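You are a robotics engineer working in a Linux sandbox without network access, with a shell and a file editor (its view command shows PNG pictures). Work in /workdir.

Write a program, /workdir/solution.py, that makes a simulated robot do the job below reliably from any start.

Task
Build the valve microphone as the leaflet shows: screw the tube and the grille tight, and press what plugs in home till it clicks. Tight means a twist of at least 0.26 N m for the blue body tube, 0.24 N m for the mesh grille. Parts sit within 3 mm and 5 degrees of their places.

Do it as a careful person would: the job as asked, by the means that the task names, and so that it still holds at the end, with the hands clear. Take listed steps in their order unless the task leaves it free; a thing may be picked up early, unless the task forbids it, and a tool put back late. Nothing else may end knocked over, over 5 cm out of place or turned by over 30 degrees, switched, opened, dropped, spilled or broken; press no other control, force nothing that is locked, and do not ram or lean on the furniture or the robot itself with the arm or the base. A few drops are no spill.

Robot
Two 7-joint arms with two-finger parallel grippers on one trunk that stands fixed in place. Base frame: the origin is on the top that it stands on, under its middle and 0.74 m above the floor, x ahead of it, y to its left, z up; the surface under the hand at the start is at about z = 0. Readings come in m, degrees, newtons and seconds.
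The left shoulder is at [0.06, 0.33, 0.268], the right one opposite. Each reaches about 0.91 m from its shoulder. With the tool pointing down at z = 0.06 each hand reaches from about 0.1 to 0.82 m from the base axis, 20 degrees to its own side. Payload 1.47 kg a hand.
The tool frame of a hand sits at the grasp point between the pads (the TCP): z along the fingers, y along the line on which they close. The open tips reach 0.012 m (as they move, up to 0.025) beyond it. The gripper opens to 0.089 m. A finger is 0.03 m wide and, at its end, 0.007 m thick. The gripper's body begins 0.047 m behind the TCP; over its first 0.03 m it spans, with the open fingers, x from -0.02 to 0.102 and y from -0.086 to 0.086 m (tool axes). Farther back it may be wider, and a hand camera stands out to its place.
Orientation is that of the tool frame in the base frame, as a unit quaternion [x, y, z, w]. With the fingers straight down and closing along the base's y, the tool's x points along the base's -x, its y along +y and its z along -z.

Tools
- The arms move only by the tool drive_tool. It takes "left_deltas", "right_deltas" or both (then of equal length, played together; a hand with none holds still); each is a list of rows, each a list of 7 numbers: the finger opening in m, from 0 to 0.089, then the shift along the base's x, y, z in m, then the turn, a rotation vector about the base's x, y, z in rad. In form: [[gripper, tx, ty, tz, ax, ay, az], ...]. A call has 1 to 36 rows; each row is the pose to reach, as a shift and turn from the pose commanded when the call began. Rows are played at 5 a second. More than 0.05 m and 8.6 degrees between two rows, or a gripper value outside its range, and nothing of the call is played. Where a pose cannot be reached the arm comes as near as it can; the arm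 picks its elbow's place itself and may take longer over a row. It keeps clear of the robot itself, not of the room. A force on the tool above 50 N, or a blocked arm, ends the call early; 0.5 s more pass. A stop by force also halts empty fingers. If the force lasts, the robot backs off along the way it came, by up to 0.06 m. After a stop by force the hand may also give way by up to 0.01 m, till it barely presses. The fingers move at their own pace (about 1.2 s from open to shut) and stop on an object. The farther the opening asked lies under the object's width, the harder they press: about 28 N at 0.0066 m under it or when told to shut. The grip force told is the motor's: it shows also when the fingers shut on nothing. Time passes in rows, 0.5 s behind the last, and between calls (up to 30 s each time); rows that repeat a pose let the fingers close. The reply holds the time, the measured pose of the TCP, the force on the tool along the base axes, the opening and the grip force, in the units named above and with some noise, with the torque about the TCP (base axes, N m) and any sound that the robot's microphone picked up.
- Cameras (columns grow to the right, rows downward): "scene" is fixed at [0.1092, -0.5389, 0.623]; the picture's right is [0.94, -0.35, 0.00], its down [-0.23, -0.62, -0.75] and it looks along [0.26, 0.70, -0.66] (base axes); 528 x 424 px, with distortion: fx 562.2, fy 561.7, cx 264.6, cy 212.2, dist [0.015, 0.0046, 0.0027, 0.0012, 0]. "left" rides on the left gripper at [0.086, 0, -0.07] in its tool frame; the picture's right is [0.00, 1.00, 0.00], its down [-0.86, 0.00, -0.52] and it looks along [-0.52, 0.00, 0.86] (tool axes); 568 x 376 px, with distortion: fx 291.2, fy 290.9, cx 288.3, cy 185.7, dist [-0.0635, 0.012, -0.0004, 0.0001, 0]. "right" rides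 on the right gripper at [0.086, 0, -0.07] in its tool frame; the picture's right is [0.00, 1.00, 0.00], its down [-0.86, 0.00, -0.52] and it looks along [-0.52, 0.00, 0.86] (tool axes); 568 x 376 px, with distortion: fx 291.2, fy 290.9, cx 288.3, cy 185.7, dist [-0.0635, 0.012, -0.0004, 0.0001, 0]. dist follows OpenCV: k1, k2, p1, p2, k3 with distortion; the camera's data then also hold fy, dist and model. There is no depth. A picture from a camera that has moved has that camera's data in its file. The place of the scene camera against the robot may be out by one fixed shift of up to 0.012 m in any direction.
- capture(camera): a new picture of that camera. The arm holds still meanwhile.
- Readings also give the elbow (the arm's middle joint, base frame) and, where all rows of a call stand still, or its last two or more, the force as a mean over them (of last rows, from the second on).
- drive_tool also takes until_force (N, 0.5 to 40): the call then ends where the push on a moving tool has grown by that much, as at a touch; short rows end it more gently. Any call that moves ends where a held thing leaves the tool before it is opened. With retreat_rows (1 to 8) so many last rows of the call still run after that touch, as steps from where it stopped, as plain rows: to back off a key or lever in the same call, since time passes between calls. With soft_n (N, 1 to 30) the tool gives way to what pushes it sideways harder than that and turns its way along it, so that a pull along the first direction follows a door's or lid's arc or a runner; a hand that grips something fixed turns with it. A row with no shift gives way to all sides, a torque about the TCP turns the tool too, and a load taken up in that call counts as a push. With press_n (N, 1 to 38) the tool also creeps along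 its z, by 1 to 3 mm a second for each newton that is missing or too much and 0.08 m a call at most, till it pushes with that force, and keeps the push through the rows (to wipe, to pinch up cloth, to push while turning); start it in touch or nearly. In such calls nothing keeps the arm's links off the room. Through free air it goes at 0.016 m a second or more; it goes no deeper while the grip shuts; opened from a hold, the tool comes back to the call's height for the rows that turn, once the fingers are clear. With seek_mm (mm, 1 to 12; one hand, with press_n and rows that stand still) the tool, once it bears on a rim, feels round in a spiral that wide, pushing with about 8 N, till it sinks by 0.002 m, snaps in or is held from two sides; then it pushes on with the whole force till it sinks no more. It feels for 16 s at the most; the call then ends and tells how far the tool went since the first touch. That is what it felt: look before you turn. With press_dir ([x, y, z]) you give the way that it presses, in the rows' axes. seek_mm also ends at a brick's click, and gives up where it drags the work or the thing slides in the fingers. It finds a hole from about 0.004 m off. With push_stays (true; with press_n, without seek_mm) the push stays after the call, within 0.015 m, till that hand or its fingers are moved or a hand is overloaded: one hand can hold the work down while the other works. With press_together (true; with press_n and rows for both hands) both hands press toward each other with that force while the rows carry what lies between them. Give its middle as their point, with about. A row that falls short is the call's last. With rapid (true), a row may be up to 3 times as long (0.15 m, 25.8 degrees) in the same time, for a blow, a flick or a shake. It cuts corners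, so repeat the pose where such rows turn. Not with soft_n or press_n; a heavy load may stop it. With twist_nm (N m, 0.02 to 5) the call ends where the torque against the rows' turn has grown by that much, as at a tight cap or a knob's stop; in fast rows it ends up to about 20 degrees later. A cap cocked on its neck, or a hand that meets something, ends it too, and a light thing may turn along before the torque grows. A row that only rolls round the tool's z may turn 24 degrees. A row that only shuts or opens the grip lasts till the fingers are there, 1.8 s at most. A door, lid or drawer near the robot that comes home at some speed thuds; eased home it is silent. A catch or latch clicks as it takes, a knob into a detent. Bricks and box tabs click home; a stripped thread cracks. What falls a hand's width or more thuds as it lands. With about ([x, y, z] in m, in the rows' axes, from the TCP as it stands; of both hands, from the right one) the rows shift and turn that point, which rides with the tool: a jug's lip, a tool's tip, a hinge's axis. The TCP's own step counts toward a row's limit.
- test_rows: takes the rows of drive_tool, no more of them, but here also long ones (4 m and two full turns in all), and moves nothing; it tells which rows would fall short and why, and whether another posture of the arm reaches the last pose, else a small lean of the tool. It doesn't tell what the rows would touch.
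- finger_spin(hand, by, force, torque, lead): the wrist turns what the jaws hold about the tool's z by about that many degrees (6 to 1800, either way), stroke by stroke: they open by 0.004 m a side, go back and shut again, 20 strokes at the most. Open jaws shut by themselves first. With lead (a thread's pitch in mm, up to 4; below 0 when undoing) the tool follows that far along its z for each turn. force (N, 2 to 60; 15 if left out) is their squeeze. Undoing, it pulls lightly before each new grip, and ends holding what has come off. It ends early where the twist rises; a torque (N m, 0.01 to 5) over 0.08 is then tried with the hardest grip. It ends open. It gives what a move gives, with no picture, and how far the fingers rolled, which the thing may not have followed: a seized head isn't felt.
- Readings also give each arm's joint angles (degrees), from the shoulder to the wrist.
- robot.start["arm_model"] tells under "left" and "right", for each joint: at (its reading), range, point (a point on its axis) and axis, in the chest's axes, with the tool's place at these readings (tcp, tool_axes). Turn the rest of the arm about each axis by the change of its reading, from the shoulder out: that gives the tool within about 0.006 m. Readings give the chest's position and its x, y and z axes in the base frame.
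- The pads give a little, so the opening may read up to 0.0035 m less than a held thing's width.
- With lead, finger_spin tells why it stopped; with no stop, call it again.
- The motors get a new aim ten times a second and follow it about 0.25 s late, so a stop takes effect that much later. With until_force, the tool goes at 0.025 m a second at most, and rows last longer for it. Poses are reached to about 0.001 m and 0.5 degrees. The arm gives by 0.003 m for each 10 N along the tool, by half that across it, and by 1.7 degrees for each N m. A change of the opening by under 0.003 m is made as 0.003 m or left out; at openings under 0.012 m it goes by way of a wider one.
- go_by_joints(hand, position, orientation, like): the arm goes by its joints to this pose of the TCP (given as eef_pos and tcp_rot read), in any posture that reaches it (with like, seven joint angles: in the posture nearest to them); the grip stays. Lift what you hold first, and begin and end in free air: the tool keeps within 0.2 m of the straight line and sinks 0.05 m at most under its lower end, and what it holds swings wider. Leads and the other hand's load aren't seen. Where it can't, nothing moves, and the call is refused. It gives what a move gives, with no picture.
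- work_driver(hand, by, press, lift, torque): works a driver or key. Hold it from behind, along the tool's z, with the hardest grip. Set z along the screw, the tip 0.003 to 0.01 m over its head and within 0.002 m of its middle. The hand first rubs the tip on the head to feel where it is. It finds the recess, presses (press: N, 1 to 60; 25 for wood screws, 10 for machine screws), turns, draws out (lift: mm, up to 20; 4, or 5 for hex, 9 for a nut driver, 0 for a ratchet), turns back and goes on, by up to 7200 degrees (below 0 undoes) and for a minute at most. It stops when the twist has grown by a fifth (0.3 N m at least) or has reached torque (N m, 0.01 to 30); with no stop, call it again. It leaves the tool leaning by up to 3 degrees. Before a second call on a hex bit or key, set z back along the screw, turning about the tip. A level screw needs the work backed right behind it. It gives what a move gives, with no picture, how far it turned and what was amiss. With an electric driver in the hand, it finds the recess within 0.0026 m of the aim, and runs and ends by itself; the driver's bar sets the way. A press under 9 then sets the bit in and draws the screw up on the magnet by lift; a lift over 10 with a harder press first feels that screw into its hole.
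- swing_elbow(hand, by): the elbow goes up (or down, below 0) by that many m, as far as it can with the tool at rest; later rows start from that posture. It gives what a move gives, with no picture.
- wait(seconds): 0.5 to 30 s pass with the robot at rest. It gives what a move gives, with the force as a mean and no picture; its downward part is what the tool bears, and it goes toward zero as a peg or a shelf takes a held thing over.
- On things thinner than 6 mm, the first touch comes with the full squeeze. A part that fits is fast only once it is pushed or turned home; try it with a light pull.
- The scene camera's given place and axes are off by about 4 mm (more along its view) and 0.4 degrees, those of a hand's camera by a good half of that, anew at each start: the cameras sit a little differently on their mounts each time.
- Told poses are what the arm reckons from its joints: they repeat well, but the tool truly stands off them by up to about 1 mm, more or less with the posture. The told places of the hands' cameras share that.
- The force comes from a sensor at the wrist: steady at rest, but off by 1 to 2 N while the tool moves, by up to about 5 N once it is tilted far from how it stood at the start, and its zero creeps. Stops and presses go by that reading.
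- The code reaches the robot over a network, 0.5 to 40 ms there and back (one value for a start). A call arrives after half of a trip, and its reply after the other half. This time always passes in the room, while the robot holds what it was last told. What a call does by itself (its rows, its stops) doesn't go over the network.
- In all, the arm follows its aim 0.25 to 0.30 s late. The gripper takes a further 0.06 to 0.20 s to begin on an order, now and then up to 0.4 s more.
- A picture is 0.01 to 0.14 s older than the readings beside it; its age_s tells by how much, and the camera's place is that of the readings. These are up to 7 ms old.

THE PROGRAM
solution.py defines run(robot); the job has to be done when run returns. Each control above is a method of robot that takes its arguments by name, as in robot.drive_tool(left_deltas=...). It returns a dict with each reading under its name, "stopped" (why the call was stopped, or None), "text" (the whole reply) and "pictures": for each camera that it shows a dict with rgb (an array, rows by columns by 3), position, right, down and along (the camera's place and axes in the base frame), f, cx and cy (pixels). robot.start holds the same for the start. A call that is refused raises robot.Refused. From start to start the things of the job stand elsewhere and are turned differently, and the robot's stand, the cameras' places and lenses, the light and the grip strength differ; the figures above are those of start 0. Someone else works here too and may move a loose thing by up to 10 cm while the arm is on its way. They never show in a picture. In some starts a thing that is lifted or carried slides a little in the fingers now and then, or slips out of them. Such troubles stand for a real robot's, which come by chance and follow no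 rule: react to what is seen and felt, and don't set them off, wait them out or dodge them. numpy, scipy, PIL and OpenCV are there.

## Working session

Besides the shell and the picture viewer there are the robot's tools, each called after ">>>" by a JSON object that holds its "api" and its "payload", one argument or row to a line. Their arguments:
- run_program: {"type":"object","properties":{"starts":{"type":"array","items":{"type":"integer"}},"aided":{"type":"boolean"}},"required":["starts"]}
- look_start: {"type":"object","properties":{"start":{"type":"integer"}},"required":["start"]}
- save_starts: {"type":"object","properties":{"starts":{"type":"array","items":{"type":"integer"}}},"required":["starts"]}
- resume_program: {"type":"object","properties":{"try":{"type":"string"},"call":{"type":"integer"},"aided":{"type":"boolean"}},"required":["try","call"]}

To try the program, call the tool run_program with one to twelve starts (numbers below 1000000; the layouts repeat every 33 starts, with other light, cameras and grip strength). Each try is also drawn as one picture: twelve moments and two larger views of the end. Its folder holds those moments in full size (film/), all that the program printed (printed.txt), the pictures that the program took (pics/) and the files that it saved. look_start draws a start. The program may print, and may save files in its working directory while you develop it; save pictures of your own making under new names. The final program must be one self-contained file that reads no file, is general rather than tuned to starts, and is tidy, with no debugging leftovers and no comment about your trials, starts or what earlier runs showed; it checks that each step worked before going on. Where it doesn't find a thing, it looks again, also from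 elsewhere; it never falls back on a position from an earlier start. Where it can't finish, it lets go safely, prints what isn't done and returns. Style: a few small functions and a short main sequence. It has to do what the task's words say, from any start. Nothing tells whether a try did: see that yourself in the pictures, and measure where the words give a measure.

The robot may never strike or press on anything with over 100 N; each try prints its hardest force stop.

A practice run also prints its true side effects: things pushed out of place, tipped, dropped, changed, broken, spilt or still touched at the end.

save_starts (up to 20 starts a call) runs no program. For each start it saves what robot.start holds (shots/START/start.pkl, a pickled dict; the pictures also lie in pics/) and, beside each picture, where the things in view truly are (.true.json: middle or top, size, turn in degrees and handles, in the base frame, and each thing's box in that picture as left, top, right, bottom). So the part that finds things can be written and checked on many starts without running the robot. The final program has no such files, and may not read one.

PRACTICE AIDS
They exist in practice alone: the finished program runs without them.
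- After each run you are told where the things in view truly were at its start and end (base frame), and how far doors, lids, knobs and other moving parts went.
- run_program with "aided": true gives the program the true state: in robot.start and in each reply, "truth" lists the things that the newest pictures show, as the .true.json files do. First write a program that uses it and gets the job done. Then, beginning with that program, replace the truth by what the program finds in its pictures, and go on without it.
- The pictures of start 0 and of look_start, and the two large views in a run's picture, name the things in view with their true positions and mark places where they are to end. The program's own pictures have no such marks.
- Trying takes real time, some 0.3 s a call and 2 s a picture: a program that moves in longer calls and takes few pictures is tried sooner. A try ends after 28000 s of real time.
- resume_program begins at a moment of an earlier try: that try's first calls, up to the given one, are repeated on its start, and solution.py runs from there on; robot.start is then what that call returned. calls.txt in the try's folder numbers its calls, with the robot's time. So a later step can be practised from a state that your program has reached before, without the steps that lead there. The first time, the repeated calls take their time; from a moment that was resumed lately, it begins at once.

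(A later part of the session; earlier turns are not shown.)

```bash
cd /workdir; sed -n 540,1000p final_solution.py
```

```text
@cache
def surface(name, glass=True):
    """Points on a thing's outside, and for each the number of the shape that it lies on."""
    shapes = [s for s in SHAPES[name] if glass or s.paint != "glass"]
    patches = [skin(s, max(0.0015, s.half.max() / 12)) for s in shapes]
    points, owner = np.concatenate(patches), np.repeat(np.arange(len(shapes)), [len(p) for p in patches])
    outside = Solid(shapes).distance(points) > -0.00005
    return points[outside], owner[outside]


@cache
def resting(name, way):
    """The pose of a thing that stands (way 0), lies (1) or stands on its head (2) with its middle over the origin."""
    T = turn("y", 90 * way)
    points = apply(T, surface(name)[0])
    return shift(*-(points.min(0) + points.max(0))[:2] / 2, -points[:, 2].min()) @ T


@cache
def probes(name, way):
    """Pairs of a point that shows on a resting thing and a point in the air beside it, and the shapes that they belong to."""
    T, (points, owner) = resting(name, way), surface(name, glass=False)
    points, shapes = apply(T, points), placed(SHAPES[name][:owner.max() + 1], T)
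    seen = ~Solid(shapes).hides(points, RANDOM.normal([0, 0, 0.4], 0.12, points.shape))
    area = np.array([max(0.0015, s.half.max() / 12) ** 2 for s in shapes]) * np.bincount(owner, seen)
    weight = seen * np.sqrt(area)[owner] / np.bincount(owner, seen).clip(1)[owner]
    on = RANDOM.choice(len(points), 90, p=weight / weight.sum())
    on[:8] = RANDOM.choice(np.flatnonzero(seen & (owner == area.argmax())), 8)
    painted = np.flatnonzero(np.array([s.paint != "wood" for s in shapes])[owner])
    around = RANDOM.uniform(points.min(0) - 0.01, points.max(0) + 0.01, (20000, 3))
    gap, nearest = KDTree(points[painted, :2]).query(around[:, :2])
    around[:, 2] = np.minimum(points[painted[nearest], 2], points[seen, 2].mean())
    beside = np.flatnonzero((np.abs(gap - 0.0065) < 0.003) & (Solid(shapes).distance(around) > 0.001))[:90]
    return apply(inv(T), np.stack([points[on], around[beside]], axis=1)), np.c_[owner[on], owner[painted[nearest[beside]]]]


def colour_match(name, way, poses, views, count=None):
    """For each pose, from -1 to 1: how much more the thing's paints show on it than beside it."""
    points, owner = (x[:count] for x in probes(name, way))
    points = apply(poses.astype(np.float32), np.float32(points).reshape(-1, 3))
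    total, seen, least = np.zeros((3,) + points.shape[:2], np.float32)
    for view in views:
        row, column = view.indices(points)
        like = np.array([view.likeness(s.paint) for s in SHAPES[name]])[owner.ravel(), row, column]
        shown = ~view.blind[row, column]
        total, seen, least = total + like * shown, seen + shown, np.maximum(least, (1 - like) * shown)
    on, beside = (total - 0.5 * seen) / np.maximum(seen, 1), least - 0.5 * (seen > 0)
    return on[:, ::2].mean(1) + beside[:, 1::2].mean(1) * (count is None or count > 2)


def guesses(name, way, views, area):
    """The few poses in this area at which a resting thing best suits the colours, found by a narrowing random search."""
    loose = name not in FLAT
    size = np.ptp(surface(name)[0], axis=0).max()
    spread = np.array([0.002 + size / 20, 0.002 + size / 20, 0.003 * loose, 0.3, 0.12 * loose, 0.12 * loose])

    def poses(x):
        T = np.tile(EYE, (len(x), 1, 1))
        T[:, :3, :3], T[:, :3, 3] = Rotation.from_euler("ZYX", x[:, 3:]).as_matrix(), x[:, :3]
        return T @ resting(name, way)

    def best(x, keep, count=None):
        merit = colour_match(name, way, poses(x), views, count) - ((x[:, 2] - 0.005 * loose) / 0.045) ** 2 - 0.3 * (x[:, 4:] ** 2).sum(1)
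        return x[np.argsort(-merit)[:keep]]

    def thinned(x, apart, keep):
        close = norm(x[:, None, :2] - x[:, :2], axis=2) < apart
        return x[np.tril(close, -1).sum(1) < keep]

    count = int(np.ptp(area, axis=0).prod() * (3e5 if loose else 3e4)) + 2000
    x = RANDOM.uniform(np.r_[area[0], 0, 0, 0, 0], np.r_[area[1], 0.009 * loose, 2 * np.pi, 0, 0], (count, 6))
    x = best(best(best(x, count // 6, 2), count // 60 + 200, 10), 300)
    for width in (1.2, 1, 1, 0.7, 0.5, 0.4, 0.25):
        x = thinned(x, 0.03, 8)[:40]
        young = np.repeat(x, 16, axis=0)
        young += width * spread * RANDOM.normal(size=young.shape)
        young[::4, 3] += RANDOM.integers(1, 4, len(young) // 4) * np.pi / 2 * (width > 0.4)
        x = best(np.r_[x, young], 300)
    return poses(thinned(x, 0.03, 1)[:3])


def board_guess(name, views):
    """The pose, roughly square to the robot, at which a board's top has most of its colour on it and least around it."""
    top, cell = next(s for s in SHAPES[name] if s.paint != "wood"), 0.004
    cells = np.moveaxis(np.mgrid[0:0.7:cell, -0.8:0.8:cell, 0.009:1], 0, -1)[:, :, 0]
    total, seen = np.zeros((2,) + cells.shape[:2])
    for view in views:
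        at = view.indices(cells)
        total, seen = total + view.likeness(top.paint)[at] * ~view.blind[at], seen + ~view.blind[at]
    window = np.moveaxis(np.mgrid[-48:49, -48:49, 0:1], 0, -1)[:, :, 0] * cell
    yaws = range(-40, 41, 2)
    beyond = np.array([(np.abs(apply(turn("z", -yaw), window)) - top.half).max(2) for yaw in yaws])
    covers = np.array([cv2.filter2D(total / seen.clip(1), -1, kernel) for kernel in 2.0 * (beyond < 0) - (beyond < 0.025)])
    k, i, j = np.unravel_index(covers.argmax(), covers.shape)
    return shift(*cells[i, j, :2]) @ turn("z", yaws[k])


def ways(name):
    return (0,) if name in FLAT or "ring" in name else (0, 1, 2) if name in ("tube", "grille") else (0, 1)


def way_of(T):
    return int(np.round(np.arccos(np.clip(T[2, 2], -1, 1)) / (np.pi / 2)))


def has_moved(name, old, new):
    """Whether a thing's middle, or a point 3 cm along its axis, is more than a few mm from where it was."""
    ends = middle_of(SHAPES[name]) + np.c_[[0, 0.03 * ("ring" not in name)]] * UP
    return norm(apply(new, ends) - apply(old, ends), axis=1).max() > 0.007


def shapes_of(poses, but=()):
    return [s for name, T in poses.items() if name not in but for s in placed(SHAPES[name], T)]


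def holder(name, known):
    """The pose of a part that stands in its holder, if it has one on a known board."""
    board, x, y = HOLDERS.get(name, (None, 0, 0))
    return known[board] @ shift(x * MM, y * MM, 0.009) if board in known else None


def settle(name, T, views, known):
    """Fits a thing that rests near T, among the known ones, to the views. Gives its pose and a merit from 0 to 1."""
    views = [v for v in views if v.shows(v.project(apply(T, middle_of(SHAPES[name])[None])), -20)[0]]
    others, stand = shapes_of(known, [name]), holder(name, known)
    if not views:
        return T, 0.0
    if name in FLAT:
        T, found = fit(SHAPES[name], T, views, (4, 4, 0.3, 0, 0, 6), tall(others))
    elif stand is not None and way_of(T) == 0 and norm((T - stand)[:3, 3]) < 0.007:
        stand, _ = fit(SHAPES[name] + placed(board_of(name, known), inv(stand)), stand, views, (1.5, 1.5, 0.5, 0, 0, 0.5), tall(others), (5, 3))
        T, found = fit(SHAPES[name], stand, views, (0.5, 0.5, 0.3, 0.7, 0.7, 3), tall(others) + board_of(name, known), (3, 2))
        return T, 1.3 * merit_of(name, T, views, found)
    else:
        T, found = fit(SHAPES[name], T, views, (3, 3, 3, 6, 6, 6), tall(others), ties=support(name, T, others))
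    return T, merit_of(name, T, views, found) * (0.8 if stand is not None and way_of(T) == 0 else 1)


def board_of(name, known):
    return placed(SHAPES[HOLDERS[name][0]], known[HOLDERS[name][0]])


def merit_of(name, T, views, found):
    """Joins the share of a thing's edges found with how well its colours match."""
    return np.sqrt(found * max(0.3 * found + 0.7 * colour_match(name, way_of(T), T[None], views)[0], 0))


def support(name, T, others):
    """A function of a thing's pose that is zero where the thing touches something on every side of its middle."""
    points = surface(name)[0]
    offsets = (points - middle_of(SHAPES[name])) @ T[:3, :3].T
    level = frame([0, 0, 0], UP, T[:3, 2] + 0.1 * T[:3, 0])[:3, :2]
    sides = np.r_[level.T, -level.T] @ offsets.T > -0.002
    sunk = [s._replace(pose=shift(z=-0.02) @ s.pose, half=s.half + 0.02 * UP) for s in others if s.half[0] > 0.07]
    solid = Solid(list(others) + sunk + [bar("wood", 4000, 4000, -50, 0)])

    def gaps(pose):
        return np.where(sides, solid.distance(apply(pose, points)), 1).min(1) / 0.0006

    return gaps


def top_of(shape):
    return shape.pose[2, 3] + norm(shape.half * shape.pose[2, :3], 1)


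def tall(shapes):
    return [s for s in shapes if s.pose[2, 3] + s.half.max() * (s.half[2] > 0.006) > 0.025]


def either_way(name, T, views, known):
    """Like settle, for a thing that may also be there end for end, the capsule with its stem any way, and the post on its edge."""
    T, merit = settle(name, T, views, known)
    middle = shift(*middle_of(SHAPES[name]))
    flips, rolls = range(0, 360, 45 if name == "capsule" else 180), (0, 90) if name == "post" else (0,)
    turns = [turn("x", flip) @ turn("z", roll) for flip, roll in product(flips, rolls)][1:] if 2 - way_of(T) in ways(name) else ()
    others = [settle(name, T @ middle @ turned @ inv(middle), views, known) for turned in turns]
    return max([(T, merit)] + [other for other in others if other[1] > merit + 0.02], key=lambda result: result[1])


def search(name, views, known, area=TABLE, hints=(), suspicion=lambda T: 0):
    """The pose and merit of a thing that rests in its holder, in this area, where it was or at one of the hints."""
    if name in BOARDS:
        return settle(name, board_guess(name, views), views, known)
    views = [view.without(tall(shapes_of(known, [name]))) for view in views]
    results = [settle(name, T, views, known) for T in [holder(name, known)] if T is not None]
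    if not results or results[0][1] - max(suspicion(results[0][0]), 0) < SURE:
        options = [(colour_match(name, way, T[None], views)[0] - suspicion(T), T) for way in ways(name) for T in guesses(name, way, views, area)]
        options.sort(key=lambda option: -option[0])
        poses = [T for match, T in options[:4] if match > options[0][0] - 0.25]
        if name in known:  # it may lie as it did, or just have been pushed along
            push = (apply(poses[0], middle_of(SHAPES[name])[None]) - apply(known[name], middle_of(SHAPES[name])[None]))[0, :2]
            poses += [known[name]] + [shift(*push) @ known[name]] * int(norm(push) > 0.01)
        results += [either_way(name, T, views, known) for T in poses + list(hints)]
    return max(results, key=lambda result: result[1] - suspicion(result[0]))


def turn_base(T, views, built):
    """The pose of the base, which stands near T and bears these shapes, from all the ways that it may be turned."""
    views = [v for v in views if v.shows(v.project(T[None, :3, 3] + 0.05 * UP), 20)[0]]
    if not views:
        return T
    plain = [s for s in built if s.round and norm(s.pose[:2, 3]) < 0.005]
    marks = [s for s in built if not s.round or norm(s.pose[:2, 3]) >= 0.005]
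    T, _ = fit(plain, T, views, (4, 4, 0.3, 0, 0, 0))

    def merit(pose):
        contrast = np.concatenate([Sight(v, marks, inv(v.pose) @ pose, v.fingers + placed(plain, T), 2).contrast.max(1) for v in views])
        return (contrast ** 2 / (contrast ** 2 + 0.04)).sum() / (len(contrast) + 5)

    return fit(built, max((T @ turn("z", yaw) for yaw in range(0, 360, 4)), key=merit), views, (2, 2, 0.3, 0, 0, 3), reaches=(4, 2))[0]


# ---------------------------------------------------------------- the robot

OPEN, SHUT = 0.089, 0.0
NEVER, RISKY = 100, 14  # costs of a pose: out of reach, and likely to touch something
STIFFNESS = np.array([1500, 1500, 1000, 1000, 1000, 800, 800])  # of the joints, in N m for each radian
FLANKS = np.array([[0, -0.09, -0.08], [0, 0.09, -0.08], [0.1, 0, -0.08]])  # what the robot keeps away from its shoulder
PAD_GIVE = 0.00008  # m for each newton


class Trouble(Exception):
    """A step did not work."""


class Arm:
    """The kinematics of one arm, for many postures at once. Angles are in radians."""

    def __init__(self, model, chest):
        self.at, self.limits = np.radians(model["at"]), np.radians(model["range"]).T
        self.limits[:, 1] = np.radians([-55, 78])  # the upper arm isn't to lean far back into unseen room, or to hang
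        self.limits[1, 3], self.limits[:, 5] = np.radians(174), np.radians([-62, 159])  # nor the hand to fold close to the arm
        self.refused = np.zeros((0, 7))
        self.axes, self.points = unit(np.array(model["axis"])), np.array(model["point"]) + chest
        self.sense = np.sign(self.axes[0, 2])  # the left arm counts its rolling joints the other way
        self.tool = frame(np.array(model["tcp"]) + chest, model["tool_axes"][2], model["tool_axes"][0])

    def chain(self, joints):
        """The tool's pose, and a point on each joint's axis with that axis."""
        steps = np.tile(EYE, (len(joints), 7, 1, 1))
        turns = Rotation.from_rotvec(((joints - self.at)[..., None] * self.axes).reshape(-1, 3))
        steps[..., :3, :3] = turns.as_matrix().reshape(-1, 7, 3, 3)
        steps[..., :3, 3] = self.points - (steps[..., :3, :3] @ self.points[..., None])[..., 0]
        for k in range(1, 7):
            steps[:, k] = steps[:, k - 1] @ steps[:, k]
        axes = (steps[..., :3, :3] @ self.axes[..., None])[..., 0]
        return steps[:, 6] @ self.tool, apply(steps, self.points[:, None])[:, :, 0], axes

    def balls(self, joints):
        """The middles of balls of 48 mm radius that make up the arm from the elbow to the gripper."""
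        tool, points, axes = self.chain(joints)
        offsets = np.array([(0, -0.01), (0, 0.05), (0.06, 0.055), (0.12, 0.035), (0.18, 0), (0.25, 0), (0.32, 0)])
        forearm = points[:, 5, None] - offsets * [self.sense, 1] @ axes[:, 4:6]
        wrist = tool[:, None, :3, 3] - np.c_[[0.17, 0.215, 0.26]] * tool[:, None, :3, 2]
        return np.concatenate([points[:, 2:4], forearm, wrist], axis=1)

    def give(self, joints, force):
        """The shift and turn by which the tool gives way to this force on it."""
        tool, points, axes = (x[0] for x in self.chain(joints[None]))
        J = np.c_[np.cross(axes, tool[:3, 3] - points), axes].T
        return J @ (force @ J[:3] / STIFFNESS) + np.r_[force, 0, 0, 0] * PAD_GIVE

    def limbs(self, joints):
        points = self.chain(joints[None])[1][0]
        return [rod("black", width, -60, norm(b - a) / MM + more, axes=frame(a, b - a, [0.5, 0.6, 0.7]))
                for a, b, width, more in zip(points[[1, 3, 4]], points[[3, 4, 6]], (190, 150, 130), (60, 60, 0))]

    def solve(self, targets, like=None):
        """Joint angles for each target, near `like` or else in the easiest posture, and a cost for the strain."""
        if like is not None:
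            return self._descend(targets, np.broadcast_to(like, (len(targets), 7)), False)
        wrist = targets[:, :3, 3] - 0.15 * targets[:, :3, 2] - self.points[0]
        seeds = np.radians([[0, 10, 0, 120, 0, 50, 0], [-22, 5, 26, 150, 158, -25, 0], [22, 5, -26, 150, -158, -25, 0]])
        joints, targets = np.repeat(seeds, len(targets), axis=0), np.tile(targets, (len(seeds), 1, 1))
        joints[:, 0] += np.tile(np.arctan2(wrist[:, 1], wrist[:, 0]) * self.sense, len(seeds))
        tool, _, axes = self.chain(joints)
        joints[:, 6] = (steps_to(tool, targets)[:, 3:] * axes[:, 6]).sum(1)
        joints, strain = self._descend(targets, joints, True)
        best = strain.reshape(len(seeds), -1).argmin(0) * len(wrist) + np.arange(len(wrist))
        return joints[best], strain[best]

    def shunned(self, joints):
        """From 0 to 1: how near each posture is to one that the robot refused."""
        return np.exp(-np.square((joints[..., None, :6] - self.refused[:, :6]) / 0.25).sum(-1)).max(-1, initial=0)

    def _descend(self, targets, joints, afresh):
        low, high = self.limits + np.radians([[3], [-3]])
        for k in range(40):
            tool, points, axes = self.chain(joints)
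            miss = steps_to(tool, targets) * [1, 1, 1, 0.3, 0.3, 0.3]
            J = np.concatenate([np.cross(axes, tool[:, None, :3, 3] - points), 0.3 * axes], axis=2).transpose(0, 2, 1)
            bound = np.arange(7) < (6 if afresh and k < 12 else 7)
            crowding = (np.maximum(joints - high + 0.2, 0) - np.maximum(low + 0.2 - joints, 0)) * bound
            wish = -(crowding + joints * [0, 0, 0.2, 0, 0.03, 0, 0] * afresh) * (k < 32)
            lack = miss[..., None] - J @ wish[..., None]
            shares = J.transpose(0, 2, 1) * np.exp(-100 * crowding ** 2)[..., None]
            step = wish + (shares @ np.linalg.solve(J @ shares + 2e-4 * np.eye(6), lack))[..., 0]
            joints = joints + step / np.maximum(1, np.abs(step).max(1, keepdims=True) / 0.4)
            joints = np.where(bound, np.clip(joints, low, high), (joints + np.pi) % (2 * np.pi) - np.pi)
        upper = np.stack([points[:, 1] - 0.1 * UP] + [points[:, 1] + share * (points[:, 2] - points[:, 1]) for share in (0, 0.3, 0.6)], 1)
        gap = norm(apply(tool, FLANKS)[:, :, None] - upper[:, None], axis=3).min((1, 2))
        strain = 40 * (crowding ** 2).sum(1) + joints ** 2 @ [0, 0, 0.3, 0, 0.25, 0, 0] + np.square((0.13 - gap).clip(0) / 0.012)
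        strain += np.interp(joints[:, 5], (0.1, 0.4), (3.5, 0)) + 15 * self.shunned(joints)
        return joints, np.where(norm(miss, axis=1) < 0.0007, strain, NEVER)


def steps_to(poses, targets):
    turns = Rotation.from_matrix(targets[:, :3, :3] @ poses[:, :3, :3].transpose(0, 2, 1))
    return np.c_[targets[:, :3, 3] - poses[:, :3, 3], turns.as_rotvec()]


class Hand:
    """One arm with its gripper and camera: what it last read, what it holds, and its plain moves."""

    def __init__(self, robot, side):
        self.robot, self.side, self.sign = robot, side, 1 if side == "left" else -1
        self.arm = Arm(robot.start["arm_model"][side], np.array(robot.start["chest position"]))
        self.cast, self.mount = colour_cast(robot.start["pictures"][side]), EYE
        self.grip, self.load, self.held, self.width, self.loose, self.other = OPEN, None, EYE, 0.0, False, None
        self.rest, self.clicked, self.aim, self.mishaps = np.zeros(3), False, EYE, []
        self.read(robot.start)
        self.route = np.tile(self.joints, (5, 1))

    def read(self, reply):
        self.pose = shift(*reply[self.side + "_eef_pos"])
        self.pose[:3, :3] = Rotation.from_quat(reply[self.side + "_tcp_rot"]).as_matrix()
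        self.joints = np.radians(reply[self.side + "_joint angles"])
        self.opening = reply[self.side + "_opening"]
        self.force = np.array(reply.get(self.side + "_mean force", reply[self.side + "_force"]))

    def is_at(self, pose, within):
        return norm(step_between(self.pose, pose) * [1, 1, 1, 0.1, 0.1, 0.1]) < within

    def call(self, control, **arguments):
        reply = getattr(self.robot, control)(**arguments)
        self.read(reply)
        self.other.read(reply)
        self.clicked |= "snap" in reply["text"]
        for hand in (self, self.other):
            if hand.load and (hand.opening < max(hand.width - 0.005, 0.001) or hand is self and "left the tool" in reply["text"]):
                name, hand.load = hand.load, None
                raise Trouble(f"the {name} slipped from the fingers")
        return reply

    def play(self, steps, **options):
        rows = [[float(self.grip)] + [float(x) for x in step] for step in steps]
        return self.call("drive_tool", **{self.side + "_deltas": rows}, **options)

    def move(self, target, pace=0.025, rest=1, **options):
        """Goes straight to the target with so many metres a row. Tells whether nothing stopped it."""
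        while True:
            step = step_between(self.pose, target)
            count = int(max(norm(step[:3]) / pace, norm(step[3:]) / 0.12)) + 1
            shares = np.minimum(np.arange(1, count + rest + 1) / count, 1)[:36]
            reply = self.play(shares[:, None] * step, **options)
            if reply["stopped"] or shares[-1] == 1 or norm(step_between(self.pose, target)) > norm(step) - 0.005:
                return not reply["stopped"]

    def glide(self, target, force=8):
        """Goes straight to the target, but no farther than a touch."""
        if not self.move(target, 0.01, until_force=force):
            raise Trouble(f"the {self.side} hand met something on its way")

    def move_exactly(self, target, pace=0.025):
        self.move(target, pace, rest=2)
        for _ in range(3):
            miss = step_between(self.pose, target)
            if norm(miss[:3]) > 0.0003 or norm(miss[3:]) > 0.006:
                self.play([0.6 * miss] * 2)

    def tare(self):
        self.call("wait", seconds=1)
        self.rest, self.clicked = self.force, False

    def push(self):
        """How hard the tool bears down."""
        return (self.force - self.rest)[2]

    def bear(self, push):
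        """Moves the arm's aim so that the tool, staying where it is, comes nearer to pushing straight down that hard."""
        step = self.arm.give(self.joints, self.force - self.rest - push * UP)
        self.play([step / 2, step, step, step])

    def slide(self, push, x, y):
        """Shifts the tool sideways while it bears down that hard."""
        step = self.arm.give(self.joints, (self.push() - push) * UP) + [x, y, 0, 0, 0, 0]
        self.play([step / 2, step, step, step])

    def ease(self, push=0.0):
        for _ in range(5):
            if norm(self.force - self.rest - push * UP) > 1.2:
                self.bear(push)

        if abs(opening - self.grip) > 0.0005:
            self.grip = np.clip(opening, SHUT, OPEN)
            self.play(np.zeros((3, 6)))

    def take(self, name, T, grasp):
        """Feels its way to a grasp on the part that lies at T, and closes. After a touch it leaves room for the fingers to close."""
        if not self.move(T @ grasp.pose, 0.002, until_force=3.5):
            growth = finger_tip(grasp.width) - finger_tip(self.opening)
            self.move(self.pose @ shift(z=-0.0005 - max(growth, 0)), 0.002)
        held = inv(self.pose) @ T
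        self.set_grip(grasp.width + (0.002 if grasp.opening < grasp.width else -0.011))
        if name == "post" and abs(self.opening - grasp.width) > 0.004:  # its other side may be between the pads
            held, grasp = held @ turn("z", 90), grasp._replace(width=(7.8 + 13.9) * MM - grasp.width)
        if not -0.004 < self.opening - grasp.width < 0.003:
            raise Trouble(f"the fingers did not close on the {name} as they should")
        self.load, self.held, self.width, self.loose = name, held, self.opening, grasp.kind == "loose"

    def loosened(self, gap):
        """The opening that leaves this gap between each finger and the load."""
        return self.opening + 2 * gap * (-1 if self.load == "rubber ring" and not self.loose else 1)

    def release(self, gap):
        opening, self.load = self.loosened(gap), None
        self.set_grip(opening)

    def swing(self, joints):
        """Goes by the joints to this posture. Tells whether the robot took the order."""
        pose = self.arm.chain(joints[None])[0][0]
        try:
            reply = self.call("go_by_joints", hand=self.side, position=pose[:3, 3].tolist(), like=np.degrees(joints).tolist(),
                              orientation=Rotation.from_matrix(pose[:3, :3]).as_quat().tolist())
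        except self.robot.Refused:
            self.arm.refused = np.r_[self.arm.refused, joints[None]]
            return False
        if reply["stopped"]:
            raise Trouble(f"the {self.side} arm was stopped on its way")
        return True

    def look(self):
        self.call("wait", seconds=0.5)
        picture = self.robot.capture(camera=self.side)["pictures"][self.side]
        return View(picture, self.pose @ CAMERA @ self.mount, placed(fingers(self.opening), self.pose), self.cast)

    def calibrate(self, views):
        """Finds how the camera truly sits on the hand from the finger tips in these views, and corrects the views."""
        tips = [(v, v.fingers[:2], lambda x, v=v: inv(v.pose @ nudge(EYE, x)), v.fingers[2:]) for v in views]
        offset = nudge(EYE, align(tips, spans((2, 2, 4, 0, 0, 0.25)), (14, 6, 3, 2))[0])
        self.mount = self.mount @ offset
        for view in views:
            view.pose = view.pose @ offset
            view.blind = view.covered(view.fingers)

    def slack(self):
        """The pivot between the pads about which the load may shift and turn, and by how many mm and degrees."""
        points = apply(self.held, surface(self.load)[0])
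        touch = np.exp(-Solid(fingers(self.opening)[:2]).distance(points).clip(0, 0.02) / MM)
        middle = touch @ points / touch.sum() * [1, 0, 1]
        swing = np.clip(0.14 / norm(points - middle, axis=1).max(), 1.2, 4)
        if self.load in DISCS and abs(self.held[1, 0]) < 0.5:  # held by its rim, it may also roll
            return frame(middle, np.cross(self.held[:3, 0], [0, 1, 0]), self.held[:3, 0]), (1.5, 0.3, 1.5, 4, swing, 0.5)
        return shift(*middle), (1.5, 0.3, 1.5, 0.5, swing, 0.5)

    def outside(self):
        """Points on the gripper and its load, in the tool's frame."""
        points = cloud(round(self.opening / MM))[0]
        return np.r_[points, apply(self.held, surface(self.load)[0][::3])] if self.load else points
```

```bash
cd /workdir; sed -n 1000,1420p final_solution.py
```

```text
        return np.r_[points, apply(self.held, surface(self.load)[0][::3])] if self.load else points

    def carried(self):
        return placed(SHAPES.get(self.load, []), self.pose @ self.held)

    def shapes(self):
        return placed(gripper(self.opening), self.pose) + self.carried()

    def body(self):
        return self.shapes() + self.arm.limbs(self.joints)


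# ---------------------------------------------------------------- grips

DOWN = turn("y", 180)
ROUND = tuple(range(0, 360, 15))
THREADED = ("tube", "grille")
SLIM = ("circuit board", "post", "pop screen")  # these could pass between the points that stand for the gripper
Grasp = namedtuple("Grasp", "pose width opening cost kind")

# How a part is held for fitting: width, rolls round its axis, and heights on it of the finger tips, best first.
TOP_GRIPS = {
    "base": [(53, ROUND, (48, 52))],
    "transformer": [(13.9, ROUND, (17, 18.5, 20, 21.5))],
    "capacitor": [(10.5, ROUND, (32.5, 34))],
    "valve": [(16, ROUND, (30, 33, 36))],
    "circuit board": [(11.6, (90, 270), (73, 76))],
    "rubber ring": [(22, ROUND, (0.5, 2))],
    "tube": [(51.8, ROUND, (52, 58, 64))],
    "brass ring": [(56.4, ROUND, (0.5, 2, 3.5))],
    "capsule": [(32, (0, 180), (17, 20, 22))],
    "grille": [(53, ROUND, (22, 28, 34))],
    "post": [(13.9, (0, 180), (102, 110)), (7.8, (90, 270), (102, 110))],
    "pop screen": [(7, (90, 270), (82, 88))],
}
# How a lying part is taken across: width, rolls, heights on it up to which the fingers reach, and how far they pass its axis.
SIDE_GRIPS = {
    "transformer": [(13.9, ROUND, (15.5, 14, 17), (6, 4.5, 3))],
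    "capacitor": [(10.5, ROUND, (27, 22, 17), (4.5, 3.5, 2.5))],
    "valve": [(16, ROUND, (27, 22, 32), (7, 5, 3.5))],
    "tube": [(51.8, ROUND, (46, 38, 54, 30), (14, 9, 5))],
    "grille": [(54, ROUND, (18, 24, 12), (14, 9, 5))],
}
# How a flat part is taken by the corners of slanted fingers, which serves both where it lies and for fitting it:
# width, rolls, the height on it at which it is best held, and the height that the fingers stay above as far aside as given last.
FLAT_GRIPS = {
    "circuit board": [(22, (0, 180), 84, 79, 2.5)],
    "capsule": [(32, (0, 180), 25, 4, 30)],
    "post": [(13.9, (0, 180), 110, 85, 30), (7.8, (90, 270), 110, 85, 30)],
    "pop screen": [(81, (0, 180), 64.5, 40, 30)],
}
# How a part that lies hemmed in is taken across some axis, only to carry it out into the open: width, the height on the part and
# the slants of that axis, rolls, where on it the fingers begin, how far they lean, and how far they pass it.
LEANS, ENDWISE = (0, 15, 30, 45), (90, 270)
LOOSE_GRIPS = {
    "transformer": [(13.9, 0, (0,), ROUND, (12, 20), (0, 20), (6, 4.5)), (28.5, 14.2, ENDWISE, (0,), (-7, -15), LEANS, (6, 4))],
    "capacitor": [(10.5, 0, (0,), ROUND, (24, 34), (0, 20), (4, 3)), (42.6, 21.3, ENDWISE, (0,), (-6, -15), LEANS, (4, 2.5))],
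    "valve": [(16, 0, (0,), ROUND, (28, 37), (0, 20), (7, 5)), (54, 27, ENDWISE, (0,), (-7, -15), LEANS, (6.5, 4))],
    "circuit board": [(4.8, 0, (0,), ROUND, (90,), (0,), (4, 2.8)), (30, 0, (0,), (0, 180), (15, 25, 35, 45), (0,), (2.2,))],
    "capsule": [(32, 25, (-38, -19, 19, 38, 142, 161, 199, 218), (0, 180), (-6, -15), LEANS, (5, 3)),
                (41, 20.5, ENDWISE, (0, 180), (-6, -15), LEANS, (5, 3))],
}
WALL_WIDTHS = {"rubber ring": 8, "brass ring": 10}  # a ring that is hemmed in is taken by its wall, which flat pads find so thick


def grasp(width, gap, cost, roll, pitch, height, across=0.0, depth=0.0):
    """A grasp in a part's frame: the point of its axis at this height lies so far across the pads and behind their tips."""
    at_pads = shift(across * MM, 0, finger_tip(width * MM) - depth * MM)
    return Grasp(turn("z", roll) @ shift(z=height * MM) @ turn("y", pitch) @ DOWN @ inv(at_pads),
                 width * MM, (width + 2 * gap) * MM, cost, (width, pitch))


@cache
def top_grasps(name):
    """Grasps for fitting a part, the upright ones cheapest."""
    pitches, gaps = {0: 0, -14: 1.5, 14: 1.5, -28: 4, 28: 4}, (6, 3.5)
    if name in THREADED:
        pitches = {0: 0}
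    elif name == "rubber ring":  # it would squash between the fingers, so they spread inside it
        pitches, gaps = {0: 0}, (-5,)
    return [grasp(width, gap, 0.4 * k + 0.3 * j + 0.1 * (gaps[0] - gap) + cost, roll, pitch, tip, -15 * np.sign(pitch) * ("ring" in name))
            for k, (width, rolls, tips) in enumerate(TOP_GRIPS[name])
            for (j, tip), roll, (pitch, cost), gap in product(enumerate(tips), rolls, pitches.items(), gaps)
            ] + [g for grip in FLAT_GRIPS.get(name, ()) for g in slanted_grasps(*grip)]


def slanted_grasps(width, rolls, middle, lowest, aside):
    options = []
    for pitch, side, roll, past, gap in product(range(30, 136, 15), (-1, 1), rolls, (5, 4, 3), (6, 3.5, 2.5)):
        cosine, sine = np.cos(np.radians(pitch)), np.sin(np.radians(pitch))
        cost = 2 + abs(pitch - 50) / 30 + 0.8 * (5 - past) + 0.1 * (6 - gap) ** 2
        if pitch <= 90:
            corner, along = max(middle, lowest + sine * min((past + aside) / cosine, 30)), min(past / cosine, 15)
            options.append(grasp(width, gap, cost, roll, side * pitch, corner - along * sine, side * (15 - along), past - along * cosine))
        else:
            options.append(grasp(width, gap, cost, roll, side * pitch, middle + past * cosine / sine, -side * 15, past / sine))
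    return options


@cache
def side_grasps(name):
    options = []
    for width, rolls, edges, depths in SIDE_GRIPS[name]:
        for (j, edge), (k, depth), roll, side, lean, gap in product(enumerate(edges), enumerate(depths), rolls, (-1, 1),
                                                                    (0, -12, 12, -24, 24), (6, 3.5, 2.2)):
            slant = np.tan(np.radians(lean))
            edge -= max(slant * depth, -slant * (width / 2 + 6))
            cost = 0.25 * j + 2 * (1 - depth / depths[0]) + abs(lean) / 12 + 0.15 * (6 - gap) + 1.5 * (gap < 3)
            if (side, lean) != (1, -24):  # there the camera would be in the other hand's way
                options.append(grasp(width, gap, cost, roll, side * (90 + lean), edge, 15 * side, depth))
    return options


@cache
def loose_grasps(name):
    options = []
    for roll, tip, gap in product(ROUND * (name in WALL_WIDTHS), (0.5, 2.5), (6, 3.5)):
        g = grasp(WALL_WIDTHS[name], gap + 5 - WALL_WIDTHS[name] / 2, 6 + tip / 2 - 0.15 * gap, 0, 0, tip)
        options.append(g._replace(pose=turn("z", roll) @ shift(y=0.0228) @ g.pose, kind="loose"))
    for k, (width, height, slants, rolls, edges, leans, depths) in enumerate(LOOSE_GRIPS.get(name, ())):
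        for slant, roll, side, edge, lean, depth, gap in product(slants, rolls, (-1, 1), edges, leans, depths, (6, 3.5)):
            cost, along = 5 + k + lean / 20 + 0.6 * (depths[0] - depth) + 0.15 * (6 - gap), depth / np.cos(np.radians(lean))
            g = grasp(width, gap, cost, roll, side * (90 + lean), edge - along * np.sin(np.radians(lean)), -15 * side, along)
            if edge > -15 or not lean:
                options.append(g._replace(pose=shift(z=height * MM) @ turn("x", slant) @ g.pose, kind="loose"))
    return options


@cache
def foot_grasps(name):
    """Grasps for a part that stands on its head."""
    width = SIDE_GRIPS[name][0][0]
    return [grasp(width, 6, abs(pitch) / 25, roll, 180 + pitch, 17) for roll, pitch in product(ROUND, (0, -15, 15))]


@cache
def cloud(opening):
    """Points on the gripper, opened by so many mm, and the room that each should have."""
    shapes = gripper(min(opening * MM, OPEN))
    fineness = [(0.004, 0.003)] * 2 + [(0.008, 0.003)] * 2 + [(0.014, 0.008)] * 2 + [(0.021, 0.012)] * 6
    patches = [skin(shape, spacing) for shape, (spacing, _) in zip(shapes, fineness)]
    return np.concatenate(patches), np.repeat([margin for _, margin in fineness], [len(p) for p in patches])


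@cache
def studs(name):
    return sparse(surface(name)[0], 0.005)


def crowding(room, margin):
    """A cost for each row of clearances: nothing where all have their margin, 10 at a touch."""
    return 10 * np.square(np.maximum(1 - room / margin, 0)).reshape(len(room), -1).max(1)


def cheapest(cost, further):
    """The index with the least cost + further(indices), and that sum. The second part is only worked out where it may matter."""
    best, least = None, NEVER
    order = np.argsort(cost)
    for chunk in np.array_split(order, len(order) // 80 + 1):
        if not len(chunk) or cost[chunk[0]] >= least:
            break
        total = cost[chunk] + further(chunk)
        if total.min() < least:
            best, least = chunk[total.argmin()], total.min()
    return best, least


# ---------------------------------------------------------------- the work place

MAST = [bar("black", 240, 80, 0, 160), bar("black", 290, 110, 0, 900, at=(-80, 0))]
COMPUTER = [bar("black", 400, 500, 0, 480, at=(-260, -700))]
WALLS = [bar("black", 3000, 3000, 0, 900, (1310, 1840)), bar("black", 600, 2000, 760, 900, at=(700, 0))]
PARKED = np.radians([-55, 0, 0, 100, 0, 80, 0])
LEVERS = np.array([0.6, 0.6, 0.4, 0.45, 0.25, 0.25, 0.1])  # about how far each joint moves the hand, in m for each radian


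class Clutter:
    """Room kept over all that isn't bare table: as high as a basket at its edge, and as high as the leaflet toward the back."""

    CORNER, CELL, COUNTS = np.array([0.0, -0.9, 0.0]), 0.01, np.array([80, 180, 40])

    def __init__(self):
        self.cells = np.moveaxis(np.indices(self.COUNTS), 0, -1)[:, :, 0] * self.CELL + self.CORNER
        self.bare = self.cells[..., 0] < 0.17
        self.update([], MAST)

    def update(self, views, shapes):
        for view in views:
            tone = cv2.blur(view.colours, (5, 5)) - WOOD
            wood = (np.abs(tone) < [0.12, 0.15, 1.0]).all(2) & (tone[..., 1] > -0.11 - 0.15 * tone[..., 2])
            self.bare |= (wood & ~view.blind)[view.indices(self.cells)] & (norm(self.cells - view.pose[:3, 3] * [1, 1, 0], axis=2) < 0.3)
        free = self.bare | (Solid(shapes).distance(self.cells + 0.01 * UP) < 0.02)
        free = cv2.morphologyEx(np.uint8(free), cv2.MORPH_CLOSE, np.ones((5, 5)))
        self.free = cv2.morphologyEx(free, cv2.MORPH_OPEN, np.ones((5, 5))) > 0
        depth = distance_transform_edt(~self.free, (self.CELL, 3 * self.CELL))
        height = np.minimum(0.07 + 1.5 * depth, np.interp(self.cells[..., 0], (0.4, 0.49), (0.1, 0.28))) * ~self.free
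        taken = np.arange(self.COUNTS[2]) * self.CELL < height[..., None]
        self.room = (distance_transform_edt(~taken) - distance_transform_edt(taken) + taken - 1) * self.CELL

    def distance(self, points):
        return self.room[tuple(np.clip((points - self.CORNER) / self.CELL + 0.5, 0, self.COUNTS - 1).astype(int).T)]


class Bench:
    """The two hands and all that is known of the table."""

    def __init__(self, robot):
        self.hands = left, right = Hand(robot, "left"), Hand(robot, "right")
        left.other, right.other = right, left
        self.places, self.fitted, self.clutter = {}, {}, Clutter()
        self.surveys, self.missed, self.taken, self.tried, self.judged = 0, [], set(), [], EYE

    def poses(self):
        return self.places | {name: self.places["base"] @ T for name, T in self.fitted.items()}

    def next_part(self):
        return next((name for name in SEATS if name not in self.fitted), None)

    def built(self):
        """The shapes of the base and of all that is fitted to it, in the base's own frame."""
        return SHAPES["base"] + shapes_of(self.fitted)

    def shapes(self, but=()):
        return shapes_of(self.poses(), but)

    def misses(self, name, T):
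        """How often this part was gone for in vain near this pose."""
        return sum(part == name and norm((T - place)[:3, 3]) < 0.03 for part, place in self.missed)

    def suspicion(self, name, T):
        """How much less to trust a part that seems to be deep in the clutter, back in its holder, where it was missed, or moved."""
        cluttered = self.clutter.distance(np.array([[*T[:2, 3], 0.12]]))[0] < 0
        returned = name in self.taken and name in HOLDERS and not has_moved(name, holder(name, self.places), T)
        stayed = name in self.places and not has_moved(name, self.places[name], T)
        return 0.3 * cluttered + 0.25 * returned + 0.15 * self.misses(name, T) - 0.1 * stayed

    def room(self, hand, points, but=(), more=()):
        """How far each point of this hand or its arm is from the table, the things on it and the robot, as far as 0.1 m."""
        own, other = (h.arm.points[0, :2] / MM for h in (hand, hand.other))
        groups = [[rod("white", 150, 0, 330, at=own)], [rod("white", 130, 0, 330, at=other), rod("white", 260, 170, 360, at=other)],
                  MAST, COMPUTER, WALLS, more] + [placed(SHAPES[n], T) for n, T in self.poses().items() if n not in but]
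        flat = points.reshape(-1, 3)
        room = np.minimum(flat[:, 2].clip(max=0.1), self.clutter.distance(flat))
        for shapes in filter(len, groups):
            middles = np.array([s.pose[:3, 3] for s in shapes])
            reach = np.array([np.abs(s.pose[:3, :3]) @ s.half for s in shapes]) + 0.1
            near = np.arange(len(flat))
            for axis, (low, high) in enumerate(zip((middles - reach).min(0), (middles + reach).max(0))):
                near = near[np.abs(flat[near, axis] - (low + high) / 2) < (high - low) / 2]
            room[near] = np.minimum(room[near], Solid(shapes).distance(flat[near]))
        return room.reshape(points.shape[:-1])

    def effort(self, hand, poses, opening, backs=(0,), but=(), more=(), way=None, spare=0.0):
        """A cost for each pose of the tool, reached from so far back along it: for lack of room and for a strained arm."""
        joints, cost = hand.arm.solve(poses)
        cost += crowding(self.room(hand, hand.arm.balls(joints), but, more) - 0.048, 0.035)
        ways = np.stack([backed(poses, back, way) for back in backs], axis=1)
        if backs[-1]:
            cost = np.maximum(cost, 0.7 * hand.arm.solve(ways[:, -1], joints)[1])
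        millimetres = np.rint(np.broadcast_to(opening, len(poses)) / MM).astype(int)
        slim = np.concatenate([[UP]] + [apply(T, studs(name)) for name, T in self.places.items() if name in SLIM and name not in but])
        slim = slim[KDTree(poses[:, :3, 3]).query(slim)[0] < 0.2]
        for size in np.unique(millimetres):
            chosen = (millimetres == size) & (cost < NEVER)
            if chosen.any():
                points, margin = cloud(size)
                lack = crowding(self.room(hand, apply(ways[chosen], points) + 0.0015 * UP, but, more), margin + spare)
                if len(slim):
                    lack = np.maximum(lack, crowding(Solid(gripper(size * MM)).distance(apply(inv(ways[chosen]), slim)), 0.006))
                cost[chosen] += lack
        unease = sum(5 * np.exp(-np.square(steps_to(T[None], poses) * [25, 25, 25, 2.5, 2.5, 2.5]).sum(1)) for T in hand.mishaps)
        return np.where(cost < RISKY, cost + unease, NEVER)

    def travel(self, hand, target, back=0.0, way=None):
        """Brings the tool through free air to so far behind the target, in the posture that suits the target."""
        hand.aim, goal = target, backed(target, back, way)
        if not self._in_line(hand, goal, 0.1):
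            joints = hand.arm.solve(goal[None], hand.arm.solve(target[None])[0])[0][0]
            if not self.swing(hand, self._outside(hand, goal, joints)[1]) and not self._in_line(hand, goal, 0.2):
                raise Trouble(f"the {hand.side} arm finds no way")
        if not hand.is_at(goal, 0.002):
            hand.glide(goal)
        if not hand.is_at(goal, 0.008):
            raise Trouble(f"the {hand.side} arm did not get where it should")

    def _in_line(self, hand, goal, within):
        """Whether the tool can go straight to this goal, in much the same posture, and on to its aim."""
        near, strain = hand.arm.solve(np.array([goal, hand.aim]), hand.joints)
        step = step_between(hand.pose, goal)
        room = self._tool_room(hand, np.array([nudge(hand.pose, share * step) for share in np.linspace(0, 1, 12)]))
        return (strain.max() < 120 * within and np.abs(near[0] - hand.joints).max() < 6 * within and norm(step[:3]) < within
                and room.min() > min(room[0], room[-1], 0.012) - 0.002)

    def _tool_room(self, hand, poses):
        """For each pose of the tool, the room that the gripper and its load have."""
        return self.room(hand, apply(poses, hand.outside()), more=hand.other.shapes()).min(1)

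    def _outside(self, hand, pose, joints):
        """The nearest pose straight behind or above this one at which the tool has room all round, and its posture."""
        backs = np.linspace(0, 0.12, 13)
        lines = np.array([backed(pose, back, way) for way in (None, UP) for back in backs])
        postures, strain = hand.arm.solve(lines, joints)
        room = np.where(strain < NEVER, self._tool_room(hand, lines), -1).reshape(2, -1)
        passable = np.minimum.accumulate(room, axis=1) > min(room[0, 0], 0.012) - 0.002
        best = np.where(passable, np.minimum(room, 0.022) - 0.1 * backs, -1).argmax()
        return lines[best], postures[best]

    def swing(self, hand, joints):
        """Takes the arm to this posture by a way that has room, and by another where the robot refuses that. Tells whether it got there."""
        out = self._outside(hand, hand.pose, hand.joints)[0]
        if not hand.is_at(out, 0.002):
            hand.glide(out)
        for _ in range(6):
            stops = self._route(hand, joints)
            if stops is None or all(hand.swing(stop) for stop in stops):
                return stops is not None
        return False

    def _route(self, hand, joints):
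        """The postures along a short and roomy way, from a random search that begins with the way back and with ways over the top."""
        ends = np.array([hand.joints, joints])
        raised = np.tile(hand.arm.chain(ends)[0], (7, 1, 1, 1))
        raised[..., 2, 3] = np.maximum(raised[..., 2, 3], np.c_[[0, 0.12, 0.17, 0.22, 0.27, 0.32, 0.38]])
        corners = hand.arm.solve(raised.reshape(-1, 4, 4), np.tile(ends, (7, 1)))[0].reshape(7, 2, 7)
        young = np.array([[ends[0], first, (first + last) / 2, last, ends[1]] for first, last in corners]
                         + [[ends[0], *hand.route[-2:0:-1], ends[1]]])
        routes, scores = np.zeros((0, 5, 7)), np.zeros((0, 3))
        for k, width in enumerate((0.35, 0.3, 0.2, 0.15, 0.1) * 5):
            routes, scores = np.r_[routes, young], np.r_[scores, self._weigh(hand, young)]
            order = np.argsort(scores.sum(1))
            _, risk, lack = scores[order[0]]
            if lack < (0.1 if k < 20 else 2.6) and (risk < 0.15 or k > 4):
                route = hand.route = routes[order[0]]
                steps = np.abs(np.diff(route, axis=0)) / ([0.7] * 6 + [1.6])
                return [stop for a, b, step in zip(route, route[1:], steps.max(1)) if step > 0.01
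                        for stop in np.linspace(a, b, int(step) + 2)[1:]]
            young = np.repeat(routes[order[:4]], 6, axis=0)
            noise = RANDOM.normal(size=(24, 3, 7)) * (RANDOM.random((24, 3, 1)) < 0.6) * (RANDOM.random((24, 1, 7)) < 0.5)
            young[:, 1:-1] = np.clip(young[:, 1:-1] + width * noise * [1, 0.6, 0.3, 0.8, 1, 1.5, 2], *hand.arm.limits * 0.97)
        return None

    def _weigh(self, hand, routes):
        """For each route its length, a cost for passing close to things, and one for having too little room.

        Near its ends a point needs no more room than it has there."""
        marks = np.cumsum(norm(np.diff(routes, axis=1, prepend=routes[:, :1]) * LEVERS, axis=2) + 1e-9, axis=1)
        count = int(marks.max() / 0.025) + 8
        path = np.concatenate([np.transpose([np.interp(np.linspace(0, at[-1], count), at, joint) for joint in route.T])
                               for at, route in zip(marks, routes)])
        own = sparse(hand.outside(), 0.015)
        points = np.concatenate([apply(hand.arm.chain(path)[0], own), hand.arm.balls(path)], axis=1).reshape(len(routes), count, -1, 3)
        room = self.room(hand, points, more=hand.other.body())
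        room[..., len(own):] -= 0.036
        needed = np.minimum(*(room[:, [end]] + 0.2 * norm(points - points[:, [end]], axis=3) for end in (0, -1)))
        risk = np.square((np.minimum(needed, 0.05) - room).max(2).clip(0) / 0.012) + 100 * hand.arm.shunned(path).reshape(len(routes), -1)
        lack = (np.minimum(needed, 0.022) - 0.003 - room).max(2).clip(0)
        return np.c_[marks[:, -1], marks[:, -1] * risk.mean(1), 300 * lack.mean(1) + 100 * lack.max(1) + 2 * lack.any(1)]

    def park(self, hand):
        """Takes the hand out of the way, and first the other one if there is no room else."""
        def parked(h):
            return h.is_at(h.arm.chain(PARKED[None])[0][0], 0.03) or self.swing(h, PARKED)

        if not (parked(hand) or parked(hand.other) and parked(hand)):
            raise Trouble(f"the {hand.side} arm finds no way back")

    def survey(self, hand):
        """Pictures straight down on this hand's half of the table, each time with the fingers hiding something else."""
        views = []
        self.park(hand.other)
        if not hand.load:
            hand.set_grip(OPEN)
        roll = (0, -40, 40)[self.surveys % 3] * hand.sign
        for y in (0.48, 0.29, 0.1):
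            self.travel(hand, frame([0.31, hand.sign * y, 0.36], [0, 0, -1], [0, 1, 0]) @ turn("z", roll) @ inv(CAMERA))
            views.append(hand.look().without(hand.carried()))
        return views

    def rise(self, hand):
        """Lifts the hand straight up till it and its load are above all that stands near them."""
        own = np.concatenate([skin(s, 0.01) for s in hand.shapes()])
        things = np.concatenate([skin(s, 0.01) for s in self.shapes()] + [own * [1, 1, 0]])
        gap, nearest = KDTree(own[:, :2]).query(things[:, :2], 30, distance_upper_bound=0.02)
        height = (things[:, 2:] - np.r_[own[:, 2], 1][nearest]).max() + 0.015
        return height < 0 or hand.move(shift(z=min(height, 0.16)) @ hand.pose, 0.005, until_force=8)

    def vantage(self, hand, sights, wish, distances, slopes, screen, more=()):
        """Brings the camera to where it sees these points, from the direction that wish(directions) costs least.

        The shapes in screen are in the way of its sight, and those in more in the way of the hand."""
        middle, more = sights.mean(0), hand.other.body() + list(more)
        cameras = np.array([shift(*middle) @ turn("z", bearing) @ turn("x", -90 - slope) @ shift(z=-distance) @ turn("z", roll) @ turn("x", aim)
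                            for bearing, slope, distance, roll, aim in product(range(0, 360, 20), slopes, distances, (0, 90, 180, 270), (0, -18))])
        poses, rays = cameras @ inv(CAMERA), middle - cameras[:, :3, 3]
        screen = Solid([s for s in screen if s.paint != "glass"])

        def further(k):
            hidden = screen.hides(np.tile(sights, (len(k), 1)), np.repeat(cameras[k, :3, 3], len(sights), axis=0))
            return self.effort(hand, poses[k], hand.opening, (0, 0.03), more=more, spare=0.02) + 8 * hidden.reshape(len(k), -1).mean(1)

        best, _ = cheapest(10 * norm(rays, axis=1) + wish(unit(rays)) + 0.6 * poses[:, 2, 2], further)
        if best is None:
            raise Trouble(f"the {hand.side} camera finds no place to look from")
        self.travel(hand, poses[best])


def backed(poses, back, way=None):
    """Tool poses drawn back along their own z, or else along the given way."""
    return poses @ shift(z=-back) if way is None else shift(*back * np.asarray(way)) @ poses


# ---------------------------------------------------------------- taking parts

BETWEEN_ARMS = (1.2, 1.2, 1.2, 0.3, 0.3, 0.3)


def take_stock(bench):
    """Surveys the table and finds everything that rests on it."""
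    views = []
    for hand in bench.hands[::-1]:
        seen = bench.survey(hand)
```

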